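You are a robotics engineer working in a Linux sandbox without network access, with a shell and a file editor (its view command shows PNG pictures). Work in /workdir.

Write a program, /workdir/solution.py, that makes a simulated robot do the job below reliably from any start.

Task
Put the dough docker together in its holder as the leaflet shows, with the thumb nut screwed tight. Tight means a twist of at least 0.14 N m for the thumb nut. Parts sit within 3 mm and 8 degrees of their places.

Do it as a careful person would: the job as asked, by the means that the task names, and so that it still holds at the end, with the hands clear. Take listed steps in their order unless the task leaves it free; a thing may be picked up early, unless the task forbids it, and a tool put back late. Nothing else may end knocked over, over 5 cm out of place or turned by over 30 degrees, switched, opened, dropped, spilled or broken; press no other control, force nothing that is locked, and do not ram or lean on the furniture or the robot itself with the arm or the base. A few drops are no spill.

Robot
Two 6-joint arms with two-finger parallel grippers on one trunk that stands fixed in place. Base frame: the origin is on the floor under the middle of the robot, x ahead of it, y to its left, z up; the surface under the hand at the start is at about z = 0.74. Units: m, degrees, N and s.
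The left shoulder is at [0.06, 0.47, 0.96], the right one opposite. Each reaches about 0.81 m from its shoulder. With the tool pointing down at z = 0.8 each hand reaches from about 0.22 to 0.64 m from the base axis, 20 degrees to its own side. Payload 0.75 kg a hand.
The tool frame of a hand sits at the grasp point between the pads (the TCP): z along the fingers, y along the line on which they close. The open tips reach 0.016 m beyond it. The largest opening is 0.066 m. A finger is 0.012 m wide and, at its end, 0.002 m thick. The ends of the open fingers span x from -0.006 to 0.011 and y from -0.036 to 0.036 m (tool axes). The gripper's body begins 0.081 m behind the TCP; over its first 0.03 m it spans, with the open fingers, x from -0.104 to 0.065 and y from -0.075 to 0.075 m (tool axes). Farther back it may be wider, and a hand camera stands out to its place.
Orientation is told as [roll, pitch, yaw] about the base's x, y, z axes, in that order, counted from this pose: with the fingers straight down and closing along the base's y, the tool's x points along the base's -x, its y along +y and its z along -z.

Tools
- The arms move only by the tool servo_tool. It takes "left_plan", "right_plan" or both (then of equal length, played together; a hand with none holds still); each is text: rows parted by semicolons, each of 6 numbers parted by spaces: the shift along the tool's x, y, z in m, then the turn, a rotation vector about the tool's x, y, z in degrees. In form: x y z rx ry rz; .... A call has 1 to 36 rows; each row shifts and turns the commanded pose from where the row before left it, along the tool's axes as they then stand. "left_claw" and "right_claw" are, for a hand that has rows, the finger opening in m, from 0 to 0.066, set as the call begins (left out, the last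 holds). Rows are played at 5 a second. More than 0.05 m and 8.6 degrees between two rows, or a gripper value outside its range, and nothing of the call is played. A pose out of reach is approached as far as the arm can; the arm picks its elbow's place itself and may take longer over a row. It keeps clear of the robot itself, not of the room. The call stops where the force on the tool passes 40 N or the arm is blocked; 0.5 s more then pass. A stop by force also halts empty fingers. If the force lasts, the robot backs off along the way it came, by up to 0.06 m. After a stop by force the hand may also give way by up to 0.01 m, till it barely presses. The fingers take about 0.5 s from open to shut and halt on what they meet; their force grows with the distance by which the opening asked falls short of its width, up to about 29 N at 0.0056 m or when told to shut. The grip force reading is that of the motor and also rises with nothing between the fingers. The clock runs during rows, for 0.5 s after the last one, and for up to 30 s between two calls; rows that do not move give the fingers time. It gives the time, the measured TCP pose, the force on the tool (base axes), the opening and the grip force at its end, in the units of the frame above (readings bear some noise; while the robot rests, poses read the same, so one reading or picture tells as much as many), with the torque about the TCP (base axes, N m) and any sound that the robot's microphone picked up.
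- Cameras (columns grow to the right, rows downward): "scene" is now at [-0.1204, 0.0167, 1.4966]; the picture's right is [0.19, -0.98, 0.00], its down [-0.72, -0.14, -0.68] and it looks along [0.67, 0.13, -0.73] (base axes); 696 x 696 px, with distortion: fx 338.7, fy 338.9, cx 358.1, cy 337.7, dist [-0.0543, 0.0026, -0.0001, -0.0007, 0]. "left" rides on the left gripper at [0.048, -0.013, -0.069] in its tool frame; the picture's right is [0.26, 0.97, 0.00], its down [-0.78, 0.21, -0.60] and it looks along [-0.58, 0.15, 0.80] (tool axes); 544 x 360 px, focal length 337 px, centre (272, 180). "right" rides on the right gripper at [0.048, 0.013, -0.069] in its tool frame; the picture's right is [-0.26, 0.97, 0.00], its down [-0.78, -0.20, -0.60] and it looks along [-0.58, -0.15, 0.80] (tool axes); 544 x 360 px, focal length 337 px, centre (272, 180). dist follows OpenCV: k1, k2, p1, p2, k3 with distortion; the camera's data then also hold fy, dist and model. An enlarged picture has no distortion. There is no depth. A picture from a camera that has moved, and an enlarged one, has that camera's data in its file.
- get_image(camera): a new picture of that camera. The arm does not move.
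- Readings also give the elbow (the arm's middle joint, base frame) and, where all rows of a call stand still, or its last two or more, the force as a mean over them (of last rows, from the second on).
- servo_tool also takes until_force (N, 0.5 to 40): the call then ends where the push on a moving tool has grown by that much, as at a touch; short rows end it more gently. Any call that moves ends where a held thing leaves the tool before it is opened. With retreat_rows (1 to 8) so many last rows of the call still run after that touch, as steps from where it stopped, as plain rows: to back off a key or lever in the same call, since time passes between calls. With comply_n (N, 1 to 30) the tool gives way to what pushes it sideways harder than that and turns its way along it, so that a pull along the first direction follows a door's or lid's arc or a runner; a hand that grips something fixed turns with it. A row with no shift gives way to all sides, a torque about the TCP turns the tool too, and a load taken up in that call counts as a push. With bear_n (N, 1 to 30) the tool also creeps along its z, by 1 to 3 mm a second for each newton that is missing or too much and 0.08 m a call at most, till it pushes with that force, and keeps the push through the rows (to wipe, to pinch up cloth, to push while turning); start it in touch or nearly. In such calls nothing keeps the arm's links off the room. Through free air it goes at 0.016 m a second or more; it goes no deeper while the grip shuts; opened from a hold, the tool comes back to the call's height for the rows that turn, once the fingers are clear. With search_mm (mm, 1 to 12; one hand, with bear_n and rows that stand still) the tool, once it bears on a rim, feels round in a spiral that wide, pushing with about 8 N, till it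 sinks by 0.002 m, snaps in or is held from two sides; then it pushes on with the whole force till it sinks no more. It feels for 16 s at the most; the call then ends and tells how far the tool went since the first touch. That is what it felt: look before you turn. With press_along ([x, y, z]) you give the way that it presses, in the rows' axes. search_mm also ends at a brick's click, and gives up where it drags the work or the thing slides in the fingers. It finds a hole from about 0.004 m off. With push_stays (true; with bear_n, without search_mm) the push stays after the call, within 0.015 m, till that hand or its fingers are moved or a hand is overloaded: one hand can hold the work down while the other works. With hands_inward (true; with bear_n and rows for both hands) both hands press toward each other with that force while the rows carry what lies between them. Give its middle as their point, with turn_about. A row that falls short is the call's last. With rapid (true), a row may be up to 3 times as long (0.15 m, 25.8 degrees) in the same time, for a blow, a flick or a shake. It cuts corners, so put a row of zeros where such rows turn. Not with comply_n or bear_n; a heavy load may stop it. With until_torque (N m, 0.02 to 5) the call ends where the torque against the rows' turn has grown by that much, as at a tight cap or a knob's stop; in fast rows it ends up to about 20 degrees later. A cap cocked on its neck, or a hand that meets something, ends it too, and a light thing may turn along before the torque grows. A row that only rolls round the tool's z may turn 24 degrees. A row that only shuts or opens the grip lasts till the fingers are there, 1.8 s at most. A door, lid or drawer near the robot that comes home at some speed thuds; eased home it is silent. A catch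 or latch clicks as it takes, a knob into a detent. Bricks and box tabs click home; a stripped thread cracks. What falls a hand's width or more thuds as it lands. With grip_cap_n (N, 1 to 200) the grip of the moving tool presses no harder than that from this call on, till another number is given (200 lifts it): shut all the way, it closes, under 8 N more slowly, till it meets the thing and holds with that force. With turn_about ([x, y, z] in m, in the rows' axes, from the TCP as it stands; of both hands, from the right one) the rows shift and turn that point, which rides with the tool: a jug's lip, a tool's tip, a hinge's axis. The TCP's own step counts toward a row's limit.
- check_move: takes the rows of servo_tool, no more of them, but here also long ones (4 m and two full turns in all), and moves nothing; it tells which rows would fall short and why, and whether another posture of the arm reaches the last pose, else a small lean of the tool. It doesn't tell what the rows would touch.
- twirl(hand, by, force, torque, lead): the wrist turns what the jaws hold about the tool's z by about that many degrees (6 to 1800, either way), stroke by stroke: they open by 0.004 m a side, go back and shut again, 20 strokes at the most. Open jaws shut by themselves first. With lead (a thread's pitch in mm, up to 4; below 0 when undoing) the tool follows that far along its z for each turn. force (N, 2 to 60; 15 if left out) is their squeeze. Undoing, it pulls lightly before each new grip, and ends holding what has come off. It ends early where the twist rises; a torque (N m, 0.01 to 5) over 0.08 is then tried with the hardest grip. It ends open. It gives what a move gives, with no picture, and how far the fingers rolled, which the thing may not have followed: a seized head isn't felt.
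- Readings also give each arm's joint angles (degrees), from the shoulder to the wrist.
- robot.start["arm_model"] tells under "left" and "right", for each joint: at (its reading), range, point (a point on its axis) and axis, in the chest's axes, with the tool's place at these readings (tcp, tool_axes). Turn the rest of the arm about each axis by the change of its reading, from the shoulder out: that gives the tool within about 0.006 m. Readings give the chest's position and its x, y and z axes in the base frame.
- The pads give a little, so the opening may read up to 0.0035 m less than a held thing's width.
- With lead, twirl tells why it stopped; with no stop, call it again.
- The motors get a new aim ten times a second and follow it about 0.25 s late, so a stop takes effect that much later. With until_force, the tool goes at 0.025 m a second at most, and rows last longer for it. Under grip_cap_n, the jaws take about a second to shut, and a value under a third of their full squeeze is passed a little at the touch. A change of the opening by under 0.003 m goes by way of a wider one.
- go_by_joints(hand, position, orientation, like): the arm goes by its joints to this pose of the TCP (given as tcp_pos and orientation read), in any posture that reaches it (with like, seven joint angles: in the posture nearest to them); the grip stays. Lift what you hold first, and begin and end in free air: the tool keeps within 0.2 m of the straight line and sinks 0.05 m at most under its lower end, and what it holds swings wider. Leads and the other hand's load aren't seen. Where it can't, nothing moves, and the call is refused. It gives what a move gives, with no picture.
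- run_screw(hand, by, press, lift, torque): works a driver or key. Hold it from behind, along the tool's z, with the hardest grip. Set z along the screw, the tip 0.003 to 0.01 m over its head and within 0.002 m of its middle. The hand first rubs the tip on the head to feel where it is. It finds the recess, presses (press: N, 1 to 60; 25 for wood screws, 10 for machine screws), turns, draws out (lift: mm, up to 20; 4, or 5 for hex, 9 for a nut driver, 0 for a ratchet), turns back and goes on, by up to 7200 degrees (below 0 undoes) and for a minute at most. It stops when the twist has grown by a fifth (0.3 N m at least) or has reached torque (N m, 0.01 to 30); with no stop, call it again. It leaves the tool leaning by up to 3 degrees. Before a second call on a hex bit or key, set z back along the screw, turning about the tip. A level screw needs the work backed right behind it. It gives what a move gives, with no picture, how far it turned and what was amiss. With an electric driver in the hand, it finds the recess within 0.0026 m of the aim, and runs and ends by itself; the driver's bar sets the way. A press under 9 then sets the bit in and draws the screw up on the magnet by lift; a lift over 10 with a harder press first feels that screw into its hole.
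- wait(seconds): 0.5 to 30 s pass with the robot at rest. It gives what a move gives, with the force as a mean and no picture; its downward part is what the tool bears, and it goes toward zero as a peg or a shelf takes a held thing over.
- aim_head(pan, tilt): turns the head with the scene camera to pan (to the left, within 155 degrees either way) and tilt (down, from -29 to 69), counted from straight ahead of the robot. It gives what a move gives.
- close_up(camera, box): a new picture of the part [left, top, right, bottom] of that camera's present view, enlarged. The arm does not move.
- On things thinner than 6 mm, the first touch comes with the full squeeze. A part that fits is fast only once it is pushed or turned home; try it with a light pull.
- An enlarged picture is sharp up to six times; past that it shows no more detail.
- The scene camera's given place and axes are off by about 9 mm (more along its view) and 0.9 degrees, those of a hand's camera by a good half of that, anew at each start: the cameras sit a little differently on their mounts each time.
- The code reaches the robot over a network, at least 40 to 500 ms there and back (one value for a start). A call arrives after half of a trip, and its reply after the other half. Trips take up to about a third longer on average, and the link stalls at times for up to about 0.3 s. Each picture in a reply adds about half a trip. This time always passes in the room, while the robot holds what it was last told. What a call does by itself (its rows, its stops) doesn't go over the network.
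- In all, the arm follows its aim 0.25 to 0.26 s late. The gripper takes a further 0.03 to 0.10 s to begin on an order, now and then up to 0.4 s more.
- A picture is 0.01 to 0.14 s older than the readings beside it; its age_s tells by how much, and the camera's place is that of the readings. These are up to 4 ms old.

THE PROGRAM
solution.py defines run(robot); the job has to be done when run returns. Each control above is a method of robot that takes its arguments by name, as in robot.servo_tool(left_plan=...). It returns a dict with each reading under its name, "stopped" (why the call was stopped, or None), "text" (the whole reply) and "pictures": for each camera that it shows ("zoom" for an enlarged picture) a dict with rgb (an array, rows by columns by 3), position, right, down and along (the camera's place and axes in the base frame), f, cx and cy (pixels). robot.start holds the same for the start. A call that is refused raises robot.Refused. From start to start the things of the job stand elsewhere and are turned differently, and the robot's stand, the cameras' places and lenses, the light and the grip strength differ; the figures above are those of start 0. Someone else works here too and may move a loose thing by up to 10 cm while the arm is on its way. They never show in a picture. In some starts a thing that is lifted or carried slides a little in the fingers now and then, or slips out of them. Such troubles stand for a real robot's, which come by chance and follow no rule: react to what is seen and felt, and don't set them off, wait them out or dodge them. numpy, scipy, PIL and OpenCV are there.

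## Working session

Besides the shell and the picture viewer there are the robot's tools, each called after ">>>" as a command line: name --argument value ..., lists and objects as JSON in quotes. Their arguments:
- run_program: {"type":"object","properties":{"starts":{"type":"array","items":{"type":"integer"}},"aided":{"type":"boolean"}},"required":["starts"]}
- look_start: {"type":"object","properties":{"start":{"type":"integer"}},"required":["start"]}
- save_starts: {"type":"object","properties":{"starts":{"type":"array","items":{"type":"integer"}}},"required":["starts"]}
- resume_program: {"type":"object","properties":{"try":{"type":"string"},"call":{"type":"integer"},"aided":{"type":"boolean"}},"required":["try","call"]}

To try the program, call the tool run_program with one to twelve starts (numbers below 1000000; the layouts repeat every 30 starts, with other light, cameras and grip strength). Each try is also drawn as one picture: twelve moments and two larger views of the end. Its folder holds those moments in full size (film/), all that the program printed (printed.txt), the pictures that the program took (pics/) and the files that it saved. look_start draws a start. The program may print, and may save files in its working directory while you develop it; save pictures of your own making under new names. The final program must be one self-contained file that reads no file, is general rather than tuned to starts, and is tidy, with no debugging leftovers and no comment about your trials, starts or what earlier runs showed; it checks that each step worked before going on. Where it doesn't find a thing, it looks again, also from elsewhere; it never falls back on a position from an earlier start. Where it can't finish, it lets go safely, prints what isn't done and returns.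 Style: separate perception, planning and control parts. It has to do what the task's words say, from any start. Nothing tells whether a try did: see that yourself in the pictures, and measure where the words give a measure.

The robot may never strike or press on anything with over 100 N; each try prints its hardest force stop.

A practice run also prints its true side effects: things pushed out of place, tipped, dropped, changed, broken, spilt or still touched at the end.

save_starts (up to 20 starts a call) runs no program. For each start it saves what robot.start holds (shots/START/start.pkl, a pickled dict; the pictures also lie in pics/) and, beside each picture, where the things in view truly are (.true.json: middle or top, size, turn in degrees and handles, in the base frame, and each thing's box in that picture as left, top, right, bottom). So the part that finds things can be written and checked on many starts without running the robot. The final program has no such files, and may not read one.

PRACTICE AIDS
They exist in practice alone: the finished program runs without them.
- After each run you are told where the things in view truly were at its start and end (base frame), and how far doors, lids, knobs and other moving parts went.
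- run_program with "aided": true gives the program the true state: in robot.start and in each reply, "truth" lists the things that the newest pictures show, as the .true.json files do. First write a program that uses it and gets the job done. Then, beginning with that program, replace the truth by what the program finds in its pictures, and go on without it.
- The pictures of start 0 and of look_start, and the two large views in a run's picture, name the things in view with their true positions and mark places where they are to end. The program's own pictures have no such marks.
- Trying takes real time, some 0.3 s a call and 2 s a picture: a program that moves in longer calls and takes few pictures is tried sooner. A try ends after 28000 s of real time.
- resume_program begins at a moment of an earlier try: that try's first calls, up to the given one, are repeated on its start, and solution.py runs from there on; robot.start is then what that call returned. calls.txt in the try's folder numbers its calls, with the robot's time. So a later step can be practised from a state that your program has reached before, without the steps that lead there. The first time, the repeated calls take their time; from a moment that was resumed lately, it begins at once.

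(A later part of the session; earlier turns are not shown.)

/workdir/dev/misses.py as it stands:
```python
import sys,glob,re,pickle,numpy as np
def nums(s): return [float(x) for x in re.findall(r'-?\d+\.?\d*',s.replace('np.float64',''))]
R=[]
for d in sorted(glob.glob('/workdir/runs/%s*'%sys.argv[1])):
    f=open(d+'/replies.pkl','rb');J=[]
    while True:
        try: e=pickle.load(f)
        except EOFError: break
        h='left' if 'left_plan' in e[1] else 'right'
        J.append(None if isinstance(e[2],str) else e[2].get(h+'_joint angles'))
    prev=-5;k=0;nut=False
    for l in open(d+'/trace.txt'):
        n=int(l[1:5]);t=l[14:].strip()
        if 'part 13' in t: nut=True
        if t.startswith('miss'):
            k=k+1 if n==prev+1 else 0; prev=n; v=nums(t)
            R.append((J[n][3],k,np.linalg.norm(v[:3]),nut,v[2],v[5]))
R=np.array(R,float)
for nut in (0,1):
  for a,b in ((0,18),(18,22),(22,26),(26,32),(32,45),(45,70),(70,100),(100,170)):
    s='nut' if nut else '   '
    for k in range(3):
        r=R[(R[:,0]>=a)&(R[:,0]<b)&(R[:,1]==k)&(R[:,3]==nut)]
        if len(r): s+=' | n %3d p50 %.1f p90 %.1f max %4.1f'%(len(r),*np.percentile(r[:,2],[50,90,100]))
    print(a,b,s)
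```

```bash
cd /workdir; cat dev/src/20_outline.py dev/src/22_shapes.py | sed -n 60,360p
```

```text
@dataclass
class Outline:
    """Points on the edges of a shape. A sign of 1 means that the picture's value falls outward, 0 either way."""
    points: np.ndarray
    tangents: np.ndarray
    outward: np.ndarray
    signs: np.ndarray
    groups: np.ndarray

    @staticmethod
    def of(points, tangents, outward, sign, group):
        n = len(points)
        return Outline(points, np.broadcast_to(tangents, (n, 3)), np.broadcast_to(outward, (n, 3)),
                       np.full(n, sign), np.full(n, group, object))

    @staticmethod
    def joined(outlines):
        return Outline(*[np.concatenate(x) for x in zip(*[vars(o).values() for o in outlines])])

    def where(self, keep):
        return Outline(*[x[keep] for x in vars(self).values()])

    def seen(self, view, pose):
        """The points' pixels and the outward normals there."""
        pixels = view.project(pose.out(self.points))
        along = unit(view.project(pose.out(self.points + 1e-4 * self.tangents)) - pixels)
        out = view.project(pose.out(self.points + 1e-4 * self.outward)) - pixels
        normals = np.stack([-along[:, 1], along[:, 0]], 1)
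        return pixels, normals * np.where((normals * out).sum(1) < 0, -1, 1)[:, None]


def circle(radius, z, count, sign, group):
    out = radial(np.arange(count) * 2 * np.pi / count)
    return Outline.of(radius * out + z * UP, np.cross(UP, out), out, sign, group)


def line(a, b, outward, count, sign, group):
    return Outline.of(np.linspace(a, b, count), unit(b - a), outward, sign, group)


def rod_sides(a, b, radius_a, radius_b, eye, count, sign, group):
    """The two flanks of a round rod from a to b, as seen from the eye."""
    axis = unit(b - a)
    off = eye - a - axis * ((eye - a) @ axis)
    if norm(off) < 1.2 * max(radius_a, radius_b):
        return line(a, b, EX, 0, sign, group)
    lean = (radius_a + radius_b) / 2 / norm(off)
    outs = [unit(off) * lean + side * np.cross(axis, unit(off)) * np.sqrt(1 - lean ** 2) for side in (1, -1)]
    return Outline.joined([line(a + radius_a * o, b + radius_b * o, o, count, sign, group) for o in outs])


def facing(outline, eye, least=0.0, most=1.0):
    """Those points of a circle whose outward direction faces the eye by a cosine in that range."""
    toward = unit((eye - outline.points) * vec(1, 1, 0))
    cosine = (toward * outline.outward).sum(1)
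    return outline.where((cosine >= least) & (cosine <= most))


def find_edges(image, pixels, normals, signs, reach, blur):
    """For each point, the way along its normal to the best edge within reach, and that edge's contrast."""
    steps = np.arange(-np.ceil(reach + 3 * blur), np.ceil(reach + 3 * blur) + 0.1, 0.5)
    across = np.stack([normals[:, 1], -normals[:, 0]], 1)
    places = pixels[:, None] + steps[None, :, None] * normals[:, None]
    profile = np.mean([sample(image, places + k * blur * across[:, None]) for k in (-1.5, -0.5, 0.5, 1.5)], 0)
    slope = -gaussian_filter1d(profile, 2 * blur, axis=1, order=1, mode="nearest") * 5 * blur
    slope = np.where(signs[:, None] == 0, np.abs(slope), slope * signs[:, None])
    peaks = (slope >= np.roll(slope, 1, 1)) & (slope > np.roll(slope, -1, 1)) & (np.abs(steps) <= reach)
    merit = peaks * np.sqrt(np.maximum(slope, 0)) * np.exp(-0.7 * (steps / reach) ** 2)
    best = np.clip(merit.argmax(1), 1, len(steps) - 2)
    rows = np.arange(len(best))
    before, at, after = slope[rows, best - 1], slope[rows, best], slope[rows, best + 1]
    fine = np.clip(0.5 * (before - after) / np.minimum(before - 2 * at + after, -1e-6), -1, 1)
    return steps[best] + 0.5 * fine, np.where(merit[rows, best] > 0, at, 0.0)


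@dataclass
class Fit:
    """A fitted pose, the share of the outline that lies on edges, and the same by group."""
    pose: Pose
    support: float
    groups: dict
    covariance: np.ndarray = None


FAINT_EDGE = 4.0


def visible_outline(view, shape, pose, hidden):
    """The part of the outline that shows, with its pixels and normals; none of it if too little shows to judge by."""
    outline = shape(pose.into(view.pose.p))
    pixels, normals = outline.seen(view, pose)
    keep = view.shows(pixels)
    if hidden is not None:
        keep &= ~hidden(view, pixels)
    keep &= keep.mean() > 0.35
    return outline.where(keep), pixels[keep], normals[keep]


def fit_outline(views, shape, channel, pose, spread, reaches, prior=None, pivot=None, hidden=None, tolerance=0.3 * MM):
    """Move a shape from `pose` till its outline lies on the edges of all views.

    shape(eye) gives the outline as seen from a point in its own frame. spread holds how far the shift and
    the turn (about `pivot`) may plausibly be from `prior`; reaches are the search distances, pass by pass.
    """
    prior = prior or pose
    pivot = prior.p if pivot is None else pivot
    stiffness = np.diag(1 / np.asarray(spread, float) ** 2)
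    fit = Fit(pose, 0.0, {})
    for reach in reaches:
        centre = pose.out(prior.into(pivot))
        rows, gaps, contrast, groups, slack = [], [], [], [], []
        for view in views:
            outline, pixels, normals = visible_outline(view, shape, pose, hidden)
            if len(pixels) < 6:
                continue
            points = pose.out(outline.points)
            scale = view.scale(points.mean(0))
            blur = np.clip(0.13 * MM * scale, 0.8, 2.0)
            offsets, strength = find_edges(view.channel(channel), pixels, normals, outline.signs,
                                           max(reach * scale, 1.5), blur)
            drift = np.stack([((view.project(points + 1e-5 * e) - pixels) * normals).sum(1) for e in np.eye(3)], 1)
            drift /= 1e-5 * scale
            rows.append(np.hstack([drift, np.cross(points - centre, drift)]))
            gaps.append(offsets / scale)
            contrast.append(strength)
            groups.append(outline.groups)
            slack.append(np.full(len(pixels), max(tolerance, 0.8 / scale)))
        if not rows:
            return fit
        rows, gaps, contrast, groups, slack = map(np.concatenate, (rows, gaps, contrast, groups, slack))
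        trust = contrast ** 2 / (contrast ** 2 + (2 * FAINT_EDGE) ** 2)
        state = np.r_[centre - pivot, rotvec(pose.R @ prior.R.T)]
        step = np.zeros(6)
        for width in (reach, reach / 2, reach / 3, reach / 4):
            weight = trust / (1 + ((gaps - rows @ step) / np.maximum(width, slack / 2)) ** 2) ** 2 / slack ** 2
            information = rows.T @ (weight[:, None] * rows) + stiffness
            step = np.linalg.solve(information, rows.T @ (weight * gaps) - stiffness @ state)
        pose = pose.turned(turn(step[3:]), centre).shifted(step[:3])
        on_edge = (np.abs(gaps - rows @ step) < slack) & (contrast > FAINT_EDGE)
        fit = Fit(pose, float(on_edge.mean()), {g: float(on_edge[groups == g].mean()) for g in set(groups)},
                  np.linalg.inv(information))
    return fit


def slide_outline(view, shape, channel, poses, radius, grain, hidden=None, faint=6.0):
    """Slide each posed outline over the picture, within `radius`; give the poses that match well, the best first."""
    scale = view.scale(poses[0].p)
    pitch = max(grain * scale, 1.0)
    smooth = cv2.GaussianBlur(view.channel(channel), (0, 0), pitch)
    slope = np.stack([cv2.Sobel(smooth, cv2.CV_32F, *d, scale=-pitch * 2.5 / 8) for d in ((1, 0), (0, 1))], -1)
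    slope /= np.sqrt((slope ** 2).sum(-1, keepdims=True) + faint ** 2)
    slope[:2] = slope[-2:] = slope[:, :2] = slope[:, -2:] = 0
    steps = np.arange(-np.ceil(radius * scale / pitch), np.ceil(radius * scale / pitch) + 1) * pitch
    shifts = np.stack(np.meshgrid(steps, steps), -1)
    found = []
    for pose in poses:
        outline, pixels, normals = visible_outline(view, shape, pose, hidden)
        if len(pixels) < 6:
            continue
        scores = []
        for block in np.array_split(shifts.reshape(-1, 2), 1 + shifts.size // 8000):
            g = sample(slope, pixels[None] + block[:, None])
            across = g[..., 0] * normals[:, 0] + g[..., 1] * normals[:, 1]
            along = g[..., 0] * normals[:, 1] - g[..., 1] * normals[:, 0]
            agree = np.where(outline.signs == 0, across ** 2 - along ** 2,
                             np.maximum(across * outline.signs, -0.3) * np.abs(across) - 0.3 * along ** 2)
            scores.append(agree.mean(1))
        scores = np.concatenate(scores).reshape(shifts.shape[:2])
        peaks = scores == maximum_filter(scores, 9)
        to_metres = view.pose.R[:, :2] / view.scale(pose.out(outline.points).mean(0))
        found += [(scores[peaks][i], pose.shifted(to_metres @ shifts[peaks][i])) for i in np.argsort(-scores[peaks])[:3]]
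    return [pose for _, pose in sorted(found, key=lambda item: -item[0])]


def best_fit(guesses, fitter, enough=0.85, most=6):
    """Fit from one guess after another till one is good enough; give the best."""
    fits = [Fit(None, 0.0, {})]
    for guess in guesses[:most]:
        fits.append(fitter(guess))
        if fits[-1].support > enough:
            break
    return max(fits, key=lambda fit: fit.support)


# ---- The outlines of the things ------------------------------------------------------

def finger_corners(opening, side):
    """Corners of one finger: the two at its end on the pad, the one at its back, and the same 50 mm up."""
    y = opening / 2 / MM
    corners = vec((6.75, y, 16), (-3.06, y, 16), (6.75, y + 2, 16),
                  (24.4, y + 4.8, -34), (-20.7, y + 4.8, -34), (17.0, y + 23.2, -34))
    return corners * vec(1, side, 1) * MM


def fingers_shape(opening):
    def shape(eye):
        edges = []
        for side in (1, -1):
            front, rear, back, _, rear_up, back_up = finger_corners(opening, side)
            edges += [line(front + 0.1 * (rear - front), front + 0.9 * (rear - front), UP - side * EY, 12, -1, side),
                      line(rear + 0.04 * (rear_up - rear), rear + 0.6 * (rear_up - rear), -side * EY, 14, -1, side),
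                      line(back + 0.04 * (back_up - back), back + 0.5 * (back_up - back), EX + UP, 14, -1, side)]
        return Outline.joined(edges)
    return shape


def bore_outline(top, eye):
    """The bore's upper edge, and its lower one as far as that shows through."""
    upper = circle(BORE_RADIUS, top - CHAMFER, 32, 0, "bore")
    lower = circle(BORE_RADIUS, CHAMFER - top, 32, 0, "exit")
    at_upper = lower.points + (eye - lower.points) * (2 * (top - CHAMFER) / (eye[2] + top - CHAMFER))
    edges = [lower.where(np.hypot(at_upper[:, 0], at_upper[:, 1]) < BORE_RADIUS - 0.5 * MM)]
    if eye[2] - top > 1.1 * np.hypot(eye[0], eye[1]):
        return Outline.joined(edges + [upper])
    return Outline.joined(edges + [facing(upper, eye, -1, 0), facing(circle(BORE_RADIUS + CHAMFER, top, 32, 0, "bore"), eye, 0.5)])


def ring_shape(kind):
    def shape(eye):
        r, top = kind.radius, kind.height / 2
        oblique = np.hypot(eye[0], eye[1]) > 2.0 * r
        edges = [circle(r - 0.1 * MM, top - 0.3 * MM, 64, 1, "rim"), bore_outline(top, eye)]
        if oblique:
            edges.append(facing(circle(r, -top + 0.4 * MM, 48, 1, "foot"), eye, 0.2))
        return Outline.joined(edges)
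    return shape


def wheel_shape(eye):
    top = WHEEL.height / 2
    edges = [circle(HUB_RADIUS - 0.2 * MM, top, 72, 1, "rim"), bore_outline(top, eye)]
    for out in radial(np.arange(12) * WHEEL.period):
        pin = Outline.joined([rod_sides(19 * MM * out, 26.5 * MM * out, 2.6 * MM, 1.7 * MM, eye, 4, 0, "pins")])
        at_top = pin.points + (eye - pin.points) * ((top - pin.points[:, 2:]) / (eye[2] - pin.points[:, 2:]))
        edges.append(pin.where(np.hypot(at_top[:, 0], at_top[:, 1]) > HUB_RADIUS + 0.5 * MM))
    return Outline.joined(edges)


def nut_shape(eye):
    """The silhouette of the fluted knob: the far half of its shoulder and the near half of its foot."""
    angles = np.arange(96) * 2 * np.pi / 96
    out = radial(angles)
    points = (NUT.radius - NUT_FLUTE * (1 - np.cos(8 * angles)) / 2)[:, None] * out
    tangents = unit(np.roll(points, -1, 0) - np.roll(points, 1, 0))
    shoulder = Outline.of(points - 0.35 * MM * out + (NUT.height / 2 - NUT_DOME) * UP, tangents, out, -1, "rim")
    foot = Outline.of(points - 0.1 * MM * out - (NUT.height / 2 - 0.3 * MM) * UP, tangents, out, -1, "foot")
    return Outline.joined([facing(shoulder, eye, -1, -0.15), facing(foot, eye, 0.3)])


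def tip_shape(eye):
    """The axle's face and the cone around it; the origin lies in the face."""
    cone = circle(AXLE_RADIUS, -AXLE_CONE, 32, 0, "cone")
    from_above = eye[2] > np.hypot(eye[0], eye[1]) * AXLE_CONE / (AXLE_RADIUS - AXLE_FACE_RADIUS)
    return Outline.joined([circle(AXLE_FACE_RADIUS, 0.0, 32, 0, "face"), cone if from_above else facing(cone, eye)])


def axle_shape(bare):
    """The tip with the flanks of the axle, of which so much is bare."""
    def shape(eye):
        ends = -(AXLE_CONE + MM) * UP, -min(bare, 0.04) * UP
        return Outline.joined([tip_shape(eye), rod_sides(*ends, AXLE_RADIUS, AXLE_RADIUS, eye, 14, 0, "flanks")])
    return shape


def box_edges(low, high, eye, spacing, group):
    """The far top edges and the near bottom edges of a dark box."""
    edges = []
    for axis, side in itertools.product((0, 1), (-1, 1)):
        outward = side * np.eye(3)[axis]
        a, b = low.copy(), high.copy()
        a[axis] = b[axis] = high[axis] if side > 0 else low[axis]
        a[2] = b[2] = low[2] if (eye - a) @ outward > 0 else high[2]
        edges.append(line(a + 0.08 * (b - a), b - 0.08 * (b - a), outward, int(norm(b - a) / spacing) + 2, -1, group))
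    return Outline.joined(edges)


def holder_shape(eye):
    """The holder's plate with its screws, and the frame in it; the origin is on the table under the axle."""
    edges = [box_edges(vec(-35, -35, 0.5) * MM, vec(196, 35, 10) * MM, eye, 5 * MM, "plate"),
             rod_sides(vec(95, 0, 111) * MM, vec(152, 0, 111) * MM, 12.5 * MM, 12.5 * MM, eye, 16, -1, "handle"),
             rod_sides(vec(0, 0, 120) * MM, vec(0, 0, 180) * MM, AXLE_RADIUS, AXLE_RADIUS, eye, 10, 0, "axle")]
    for u, v in itertools.product((-24.5, 187.5), (-27, 27)):
        screw = circle(3.3 * MM, 12.5 * MM, 10, 1, "screws")
        screw.points = screw.points + vec(u, v, 0) * MM
        edges.append(screw)
    return Outline.joined(edges)


def leaflet_shape(eye):
    """The sheet's edges; the origin lies in the middle of its foot, with x pointing away from the robot."""
    side, rise = LEAFLET_WIDTH / 2 * EY, LEAFLET_HEIGHT * rot_y(LEAFLET_LEAN)[:, 2]
    foot = 3 * MM * UP
    return Outline.joined([line(foot - 0.95 * side, foot + 0.95 * side, -rise, 40, 1, "foot"),
                           line(foot + rise - 0.95 * side, foot + rise + 0.95 * side, rise, 40, 1, "top")] +
                          [line(foot + s + 0.05 * rise, foot + s + 0.95 * rise, s, 30, 1, "sides") for s in (side, -side)])


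def part_shape(kind):
    return wheel_shape if kind is WHEEL else nut_shape if kind is NUT else ring_shape(kind)
```

```bash
cd /workdir; grep -H "TROUBLE\|heard" runs/02[02]*/trace.txt | sed 's#runs/##; s#/trace.txt##' | cut -c1-130 | awk '{k=$1; $1="";$2="";$3=""; c[k" "$0]++} END{for(x in c) print x, c[x]}' | sed 's/:\[[0-9]*//' | sort | cut -c1-120 | head -70; python3 dev/misses.py 022 | tail -22 | cut -c1-170
```

```text
020_start1    TROUBLE a end bush is not where it was 1
020_start1    heard: thud 1
020_start10    TROUBLE a end bush is not where it was 2
020_start10    TROUBLE the axle's tip can't be made out 2
020_start10    TROUBLE the end bush does not show at its place on the axle 1
020_start12    TROUBLE the pin wheel does not show at its place on the axle 1
020_start15    TROUBLE the pin wheel is not where it was left 5
020_start17    TROUBLE a wheel spacer is not where it was 1
020_start17    TROUBLE the wheel spacer does not show at its place on the axle 4
020_start17    heard: thud 1
020_start3    TROUBLE the end bush can't be made out from close by 1
020_start3    TROUBLE the left arm fell short: stopped in row 1 (left hand): the held thing left the tool; the commande 
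020_start3    TROUBLE the left arm fell short: stopped in row 3 (left hand): the held thing left the tool; the commande 
020_start3    heard: thud 1
020_start4    TROUBLE a end bush is not where it was 2
020_start4    TROUBLE the end bush is not where it was left 1
020_start4    TROUBLE the left arm fell short: stopped in row 17 (left hand): the held thing left the tool; the command 
020_start4    TROUBLE the left arm fell short: stopped in row 5 (left hand): the held thing left the tool; the commande 
020_start4    TROUBLE there is no pin wheel to be had 3
020_start4    heard: thud 2
020_start5    TROUBLE a pin wheel is not where it was 3
020_start5    TROUBLE the pin wheel can't be made out from close by 1
020_start5    heard: thud 1
020_start6    TROUBLE the axle's tip can't be made out 1
020_start7    TROUBLE a end bush is not where it was 1
020_start7    TROUBLE a pin wheel is not where it was 1
020_start7    TROUBLE a wheel spacer is not where it was 6
020_start7    TROUBLE the wheel spacer does not show at its place on the axle 2
020_start7    heard: thud 1
020_start8    TROUBLE a pin wheel is not where it was 1
020_start8    TROUBLE the pin wheel can't be made out from close by 1
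020_start8    TROUBLE the wheel spacer does not go on the axle 1
020_start8    heard: thud 1
020_start9    heard: thud 1
022_start10    TROUBLE a wheel spacer is not where it was 1
022_start10    TROUBLE the fingers don't get down to the pin wheel 1
022_start10    TROUBLE the wheel spacer can't be made out from close by 1
022_start13    TROUBLE a pin wheel is not where it was 3
022_start13    TROUBLE there is no pin wheel to be had 5
022_start13    heard: thud 2
022_start15    TROUBLE a thumb nut is not where it was 1
022_start15    TROUBLE the fingers have not got the thumb nut 1
022_start15    TROUBLE the left arm fell short: out of reach 1
022_start15    TROUBLE the thumb nut can't be made out from close by 1
022_start17    TROUBLE the fingers have not got the thumb nut 1
022_start30    TROUBLE a pin wheel is not where it was 2
022_start30    TROUBLE a wheel spacer is not where it was 1
022_start32    TROUBLE a wheel spacer is not where it was 1
022_start32    TROUBLE there is no wheel spacer to be had 5
022_start4    TROUBLE a wheel spacer is not where it was 1
022_start7    TROUBLE the fingers have not got the thumb nut 1
022_start7    TROUBLE the left arm fell short: stopped in row 3 (left hand): the held thing left the tool; the commande 
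022_start7    TROUBLE the nut jams before the thread's end 1
022_start7    TROUBLE the wheel spacer does not go on the axle 1
0 18    
18 22    
22 26    
26 32    
32 45     | n  18 p50 2.8 p90 5.2 max  9.6 | n  14 p50 1.8 p90 4.8 max  5.5 | n  11 p50 2.4 p90 4.0 max  4.8
45 70     | n 266 p50 1.9 p90 3.8 max  8.0 | n 196 p50 1.6 p90 3.8 max  7.7 | n 139 p50 1.4 p90 3.7 max  7.9
70 100     | n 178 p50 1.5 p90 3.0 max  5.7 | n 104 p50 1.4 p90 3.0 max  6.0 | n  74 p50 1.3 p90 2.2 max  4.2
100 170     | n  96 p50 1.8 p90 3.6 max  5.6 | n  49 p50 1.3 p90 3.1 max  4.6 | n  28 p50 1.0 p90 2.0 max  3.1
0 18 nut
18 22 nut
22 26 nut | n   1 p50 17.8 p90 17.8 max 17.8
26 32 nut | n  24 p50 5.2 p90 9.5 max 12.1 | n  23 p50 3.2 p90 5.2 max 14.2 | n  20 p50 2.7 p90 6.9 max  9.3
32 45 nut | n  10 p50 2.8 p90 4.1 max  8.2 | n   9 p50 6.6 p90 13.9 max 15.8 | n   7 p50 3.8 p90 8.3 max  8.8
45 70 nut | n 156 p50 1.8 p90 6.8 max 13.9 | n  89 p50 2.3 p90 8.2 max 17.9 | n  68 p50 2.4 p90 6.9 max 15.0
70 100 nut | n  36 p50 1.7 p90 3.7 max  5.2 | n  21 p50 1.3 p90 2.9 max  4.6 | n   9 p50 2.3 p90 3.9 max  5.9
100 170 nut | n   8 p50 2.2 p90 3.8 max  4.4 | n   5 p50 2.1 p90 2.4 max  2.5 | n   3 p50 0.9 p90 4.4 max  5.2
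```

```bash
cd /workdir; cat dev/misses.py; for f in runs/022*/trace.txt; do echo $f $(awk '/=== part 13 /{p=1} p' $f | grep "=== part 13" | tail -1 | cut -c55-140); done
```

```text
import sys,glob,re,pickle,numpy as np
def nums(s): return [float(x) for x in re.findall(r'-?\d+\.?\d*',s.replace('np.float64',''))]
R=[]
for d in sorted(glob.glob('/workdir/runs/%s*'%sys.argv[1])):
    f=open(d+'/replies.pkl','rb');J=[]
    while True:
        try: e=pickle.load(f)
        except EOFError: break
        h='left' if 'left_plan' in e[1] else 'right'
        J.append(None if isinstance(e[2],str) else e[2].get(h+'_joint angles'))
    prev=-5;k=0;nut=False
    for l in open(d+'/trace.txt'):
        n=int(l[1:5]);t=l[14:].strip()
        if 'part 13' in t: nut=True
        if t.startswith('miss'):
            k=k+1 if n==prev+1 else 0; prev=n; v=nums(t)
            R.append((J[n][3],k,np.linalg.norm(v[:3]),nut,v[2],v[5]))
R=np.array(R,float)
for nut in (0,1):
  for a,b in ((0,18),(18,22),(22,26),(26,32),(32,45),(45,70),(70,100),(100,170)):
    s='nut' if nut else '   '
    for k in range(3):
        r=R[(R[:,0]>=a)&(R[:,0]<b)&(R[:,1]==k)&(R[:,3]==nut)]
        if len(r): s+=' | n %3d p50 %.1f p90 %.1f max %4.1f'%(len(r),*np.percentile(r[:,2],[50,90,100]))
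    print(a,b,s)
runs/022_start10/trace.txt ] left heading 20.0 tilt 0.0 station 0.0 180.0 cost 0.0
runs/022_start11/trace.txt 0. ] right heading 245.0 tilt -5.0 station 75.0 180.0 cost 0.3
runs/022_start13/trace.txt
runs/022_start15/trace.txt ] left heading 330.0 tilt -20.0 station 355.0 90.0 cost 1.9
runs/022_start16/trace.txt 0. ] right heading 130.0 tilt -30.0 station 90.0 90.0 cost 3.2
runs/022_start17/trace.txt 0. ] right heading 260.0 tilt -25.0 station 90.0 90.0 cost 5.0
runs/022_start18/trace.txt ] left heading 335.0 tilt -25.0 station 35.0 180.0 cost 2.2
runs/022_start19/trace.txt ] left heading 35.0 tilt 0.0 station 95.0 180.0 cost 0.0
runs/022_start30/trace.txt ] left heading 325.0 tilt -20.0 station 95.0 180.0 cost 0.8
runs/022_start32/trace.txt
runs/022_start4/trace.txt 0. ] right heading 300.0 tilt -30.0 station 85.0 90.0 cost 3.1
runs/022_start7/trace.txt 0. ] right heading 305.0 tilt -30.0 station 90.0 90.0 cost 2.9
```

```bash
cd /workdir; for s in 17 7; do f=$(ls -d runs/022*start$s)/trace.txt; echo == $s; awk '/=== part 13 /{p=1} p' $f | grep -v " turn \|fit thumb\|  tip " | cut -c1-110 | sed 's/   */ /g' | sed -n '22,62p'; done
```

```text
== 17
[ 421 799.4] nut depth 1.9 slip 12.2
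[ 422 800.5] miss [ 1. -0.6 0.3] F [-0.5, -0.5, -2.6]
[ 423 803.0] grip thumb nut 29.0 15.9 [-0.7, -0.6, 0.5]
[ 429 813.5] true nut [0.454, 0.02, 0.941] -3.0 1 {}
[ 429 813.5] nut depth 1.7 slip 4.2
[ 430 814.6] miss [ 0.6 -0.7 -1.5] F [-5.6, -6.2, -1.2]
[ 431 815.6] miss [-1.7 1.2 -1.4] F [-4.7, -4.7, -1.8]
[ 432 816.6] miss [ 0.6 0. -0.6] F [-5.5, -6.6, -1.9]
[ 433 819.0] grip thumb nut 29.0 15.8 [-5.9, -6.9, 0.2]
[ 438 829.4] true nut [0.454, 0.019, 0.941] -60.0 1 {}
[ 438 829.4] nut depth 1.6 slip 1.3
[ 439 830.5] miss [ 1. -0.9 0.2] F [1.3, 1.9, -1.1]
[ 440 832.7] grip thumb nut 29.1 16.3 [1.2, 2.8, 0.1]
[ 446 844.1] true nut [0.453, 0.019, 0.94] -150.0 1 {}
[ 446 844.1] nut depth 1.6 slip 2.5
[ 447 845.3] miss [-1.3 -0.7 -0.6] F [7.5, 7.3, 1.6]
[ 448 846.4] miss [-0.6 0.2 0.1] F [7.8, 8.8, 1.0]
[ 449 848.7] grip thumb nut 29.0 15.7 [3.3, 4.2, -0.6]
[ 455 860.6] true nut [0.454, 0.02, 0.94] 118.0 1 {}
[ 455 860.6] nut depth 1.9 slip 0.6
[ 456 861.8] miss [ 2.1 -0.8 -0. ] F [5.3, 5.7, -0.3]
[ 457 862.8] miss [-2.4 -0.6 -1.1] F [7.5, 6.3, 0.9]
[ 458 863.7] miss [-0.3 -0.7 0.7] F [-0.6, 0.5, -2.7]
[ 459 866.1] grip thumb nut 29.1 15.8 [4.9, 5.9, 0.7]
[ 465 879.0] true nut [0.453, 0.02, 0.94] 39.0 1 {}
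[ 465 879.0] nut depth 2.4 slip 11.5
[ 466 880.2] miss [ 0.6 -1.6 -3. ] F [-6.8, -6.9, -2.0]
[ 467 881.1] miss [-2.3 1. -2. ] F [-0.6, 0.0, 0.9]
[ 468 882.1] miss [0.5 0.4 1.5] F [-4.8, -4.2, -0.7]
[ 470 885.3] grip thumb nut 29.3 15.9 [-0.5, -0.9, 3.5]
[ 476 895.4] true nut [0.452, 0.02, 0.94] -49.0 1 {}
[ 476 895.4] nut depth 2.6 slip 4.1
[ 477 896.6] miss [-0.2 -2.2 -0.1] F [4.0, 3.6, -0.6]
[ 478 897.5] miss [-2.4 1.3 0.6] F [5.9, 7.7, 0.1]
[ 479 898.5] miss [-0.7 -0.1 0.8] F [4.4, 5.7, 0.8]
[ 480 900.9] grip thumb nut 28.2 15.7 [4.4, 5.0, -0.2]
[ 485 911.4] true nut [0.454, 0.019, 0.939] -104.0 1 {}
[ 485 911.4] nut depth 2.7 slip 2.9
[ 486 912.5] miss [ 0.9 -1.2 -1.7] F [-0.1, -0.6, -0.1]
[ 487 913.5] miss [-1.7 1.2 -1.1] F [0.5, -1.0, 0.7]
[ 488 914.5] miss [ 0.2 -0.9 -2.3] F [2.4, 1.6, 0.9]
== 7
[ 519 893.3] true nut [0.453, 0.017, 0.946] 157.0 2 {}
[ 520 894.4] miss [-1.7 -1.8 -1.2] F [-5.2, -5.8, -0.1]
[ 521 895.4] miss [ 0.9 0.8 -1. ] F [-7.7, -8.9, 1.3]
[ 522 896.4] miss [ 0.9 2.2 -1.5] F [-2.7, -3.3, 3.5]
[ 524 898.8] on tip [-0.2 -0.1 1.6] [-2.4, -3.1, 3.0] 4.6
[ 530 909.8] true nut [0.454, 0.02, 0.941] 72.0 1 {}
[ 530 909.8] nut depth 0.9 slip 1.9
[ 531 910.9] miss [-1.3 -1.6 -4.2] F [-6.1, -5.0, -1.6]
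[ 532 912.1] miss [-1. 0.7 -1.7] F [-4.0, -3.7, -0.6]
[ 533 913.1] miss [-0.1 -0.4 -2.1] F [-2.4, -2.4, -0.1]
[ 535 916.3] grip thumb nut 29.4 14.1 [-2.7, -1.4, 0.1]
[ 541 927.0] true nut [0.452, 0.019, 0.941] -19.0 0 {}
[ 541 927.0] nut depth 0.3 slip 1.5
[ 542 928.2] miss [ 0.9 1.4 10.5] F [-0.1, 0.0, -2.7]
[ 543 929.4] miss [-2.2 -0.7 -7.7] F [1.4, 0.4, 1.1]
[ 544 930.3] miss [-0.7 0.6 2.1] F [-0.3, -0.1, -3.1]
[ 546 933.5] grip thumb nut 28.3 14.4 [4.9, 5.7, -0.4]
[ 552 944.6] true nut [0.452, 0.019, 0.941] -109.0 1 {}
[ 552 944.6] nut depth 0.2 slip 0.6
[ 553 945.8] miss [-0.9 0.4 11.2] F [4.3, 3.8, -1.8]
[ 554 946.8] miss [-0.8 0.3 2.6] F [-3.4, -2.9, -0.8]
[ 555 947.8] miss [ -2.1 -3.3 -12.2] F [1.5, 1.2, 1.9]
[ 557 950.9] grip thumb nut 29.2 14.7 [-5.6, -3.1, 0.4]
[ 563 962.0] true nut [0.451, 0.02, 0.94] 159.0 0 {}
[ 563 962.0] nut depth 0.2 slip 1.5
[ 564 963.1] miss [-1.9 -2. 1.8] F [6.0, 5.1, 0.6]
[ 565 964.1] miss [-0.1 0.3 0.5] F [7.0, 5.3, -0.2]
[ 566 966.5] grip thumb nut 28.3 14.1 [6.7, 6.4, -0.2]
[ 572 977.5] true nut [0.453, 0.019, 0.94] 71.0 1 {}
[ 572 977.5] nut depth 0.2 slip 1.2
[ 573 978.7] miss [-0.1 1.3 6.6] F [-0.4, 0.4, -1.9]
[ 574 979.9] miss [-1.6 -1.9 -8.6] F [0.4, 0.2, 0.0]
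[ 575 980.9] miss [-1.6 -2. -9.9] F [-3.3, -3.2, -0.1]
[ 577 984.8] grip thumb nut 0.0 11.9 [2.2, 1.6, -0.4]
[ 578 986.4] TROUBLE the fingers have not got the thumb nut
[ 580 988.0] true nut [0.454, 0.02, 0.94] 71.0 1 {}
[ 580 988.0] nut depth 0.1 slip -0.2
[ 581 989.2] miss [-0.1 -0.4 -0.8] F [-4.9, -5.8, -1.5]
[ 582 991.1] grip thumb nut 29.2 14.0 [-5.1, -4.9, 1.0]
[ 588 1001.9] true nut [0.454, 0.02, 0.94] -22.0 1 {}
[ 588 1001.9] nut depth 0.5 slip 1.0
```

```bash
cd /workdir; cat > /tmp/o.py <<'E'
import glob,re,numpy as np
def nums(s): return [float(x) for x in re.findall(r'-?\d+\.?\d*',s.replace('np.float64',''))]
A=[];D=[]
for d in sorted(glob.glob('/workdir/runs/02[02]*')):
    nut=False
    for l in open(d+'/trace.txt'):
        t=l[14:].strip()
        if '=== part' in t: nut='nut' in t
        if t.startswith('on tip') and not nut: A.append(nums(t)[:7]+[d[-11:]+l[:5]])
        if t.startswith('down'): D.append(nums(t)[:6])
a=np.array([x[:7] for x in A]);D=np.array(D)
print(len(a),'z',np.percentile(a[:,2],[0,5,50,95,99,100]),'Fz',np.percentile(a[:,5],[0,50,90,95,99,100]),'lat',np.percentile(np.hypot(a[:,0],a[:,1]),[50,90,99]))
print('down Fz',np.percentile(D[:,5],[0,50,90,95,99,100]))
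for x in A:
    if x[5]>5 or x[2]>-4.5: print(x)
E
python3 /tmp/o.py
```

```text
289 z [-15.9   -11.1    -7.5    -2.88   -0.476   1.3  ] Fz [-1.9   1.6   3.82  6.42 10.98 13.3 ] lat [0.90553851 1.77311536 3.05928886]
down Fz [-0.1    1.9    3.     3.465  5.263 26.1  ]
[1.3, 0.4, -3.4, 2.4, 3.1, -1.9, 1.5, '/020_start1[ 300']
[-0.2, -0.6, -4.2, 0.6, -1.0, 0.4, -2.3, '/020_start1[ 326']
[0.1, -1.6, -3.1, -2.4, 3.7, 6.2, -0.5, '/020_start1[ 352']
[0.8, -0.7, -3.8, -2.7, 2.6, 3.9, 0.6, '020_start12[ 199']
[0.6, -0.2, -4.3, 5.8, -5.1, 0.8, 0.2, '020_start12[ 222']
[0.0, 1.2, -3.0, -0.5, 0.7, 5.5, 0.3, '020_start12[ 342']
[1.5, 1.6, -3.2, -0.9, 1.7, 6.6, 1.3, '020_start12[ 349']
[-0.8, -0.5, -3.9, 6.6, -5.7, -0.1, 0.6, '020_start12[ 382']
[-0.4, 0.5, -3.6, -2.0, -2.8, 0.0, -1.3, '020_start12[ 413']
[0.4, 1.0, -3.2, 3.5, 5.8, 1.0, -0.3, '/020_start3[ 118']
[1.3, -0.2, -4.4, 0.2, -0.1, 1.8, -1.2, '/020_start4[ 157']
[1.6, 0.8, -3.0, 6.2, -8.3, 2.7, -0.4, '/020_start4[ 266']
[-0.2, -0.5, -2.8, 6.4, -7.1, 0.8, 0.0, '/020_start4[ 289']
[0.2, 0.8, -3.6, 3.9, 5.4, 0.5, -1.0, '/020_start4[ 371']
[1.7, -1.7, -3.9, 0.7, -1.3, 2.2, -0.8, '/020_start5[ 433']
[-0.4, -0.9, -4.6, 0.9, 0.9, 5.3, -1.0, '/020_start6[ 220']
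[1.3, -0.4, -4.0, -0.5, -0.6, 6.0, -1.2, '/020_start6[ 330']
[1.1, -1.3, -2.2, 0.7, 0.6, 3.8, 0.6, '/020_start6[ 383']
[1.2, -1.3, -3.4, 1.2, 0.5, 7.6, 0.9, '/020_start6[ 480']
[1.2, 0.9, -2.8, 0.3, 0.3, 7.5, -2.2, '/020_start8[ 143']
[0.8, 0.6, -3.3, -1.6, -0.3, 5.4, 0.2, '/020_start8[ 218']
[1.1, -1.9, -1.9, 1.1, 0.8, 5.1, -0.1, '/020_start8[ 351']
[-0.4, -1.9, -3.0, 0.0, 0.4, 6.1, -0.7, '/020_start8[ 358']
[0.8, -0.8, -1.5, 1.7, 0.8, 6.5, -0.7, '/020_start8[ 365']
[2.1, -2.2, -0.6, -0.2, 0.7, 5.4, 0.2, '/020_start8[ 372']
[2.2, -0.8, -4.5, 1.0, 2.2, 5.5, 1.6, '022_start10[ 168']
[0.1, -0.0, -3.9, 3.9, -5.3, 1.6, -0.2, '022_start13[ 165']
[0.7, -0.7, -2.6, -4.1, 3.9, 2.8, 0.1, '022_start13[ 442']
[1.1, -1.0, -0.3, 0.3, 0.6, 4.7, 0.5, '022_start17[ 298']
[2.0, -0.5, -3.4, -0.3, -0.8, 9.6, -0.2, '022_start19[ 283']
[1.9, -1.0, -3.4, 1.2, -0.1, 9.4, -0.9, '022_start19[ 438']
[1.0, -1.3, -5.3, -0.7, 0.7, 5.9, -0.9, '022_start32[ 222']
[0.1, -0.2, -4.3, -1.0, 0.4, 6.3, 1.6, '022_start32[ 280']
[0.9, -0.1, -4.3, 5.3, 4.9, 0.3, 1.8, '/022_start4[ 206']
[1.2, 0.5, 1.3, 7.0, -6.8, 1.5, -0.4, '/022_start4[ 280']
[0.6, -1.2, -4.1, -1.2, 2.6, 1.8, 0.7, '/022_start4[ 393']
[1.8, -1.8, -2.1, 1.3, 1.6, 10.1, 0.6, '/022_start7[ 245']
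[-0.1, -0.2, -5.7, 3.8, 0.9, 10.8, -0.3, '/022_start7[ 252']
[2.6, 0.9, -0.8, 1.7, -0.1, 9.0, -0.6, '/022_start7[ 307']
[1.5, 2.0, -0.6, 3.1, 1.5, 13.3, -0.1, '/022_start7[ 314']
[2.7, 1.7, -0.5, 0.9, 0.4, 12.3, -0.7, '/022_start7[ 320']
[-1.1, 1.9, -0.8, 2.4, -0.1, 12.6, -0.5, '/022_start7[ 327']
[-0.5, 4.5, 0.0, 0.2, -0.6, 10.3, -1.5, '/022_start7[ 334']
[0.8, -0.7, -3.7, 3.5, 1.4, 8.9, -1.3, '/022_start7[ 341']
[1.3, -1.0, -4.0, 1.9, 0.5, 8.7, 7.5, '/022_start7[ 428']
[-1.1, -0.7, -3.5, 5.8, 7.2, 0.0, 1.0, '/022_start7[ 457']
```

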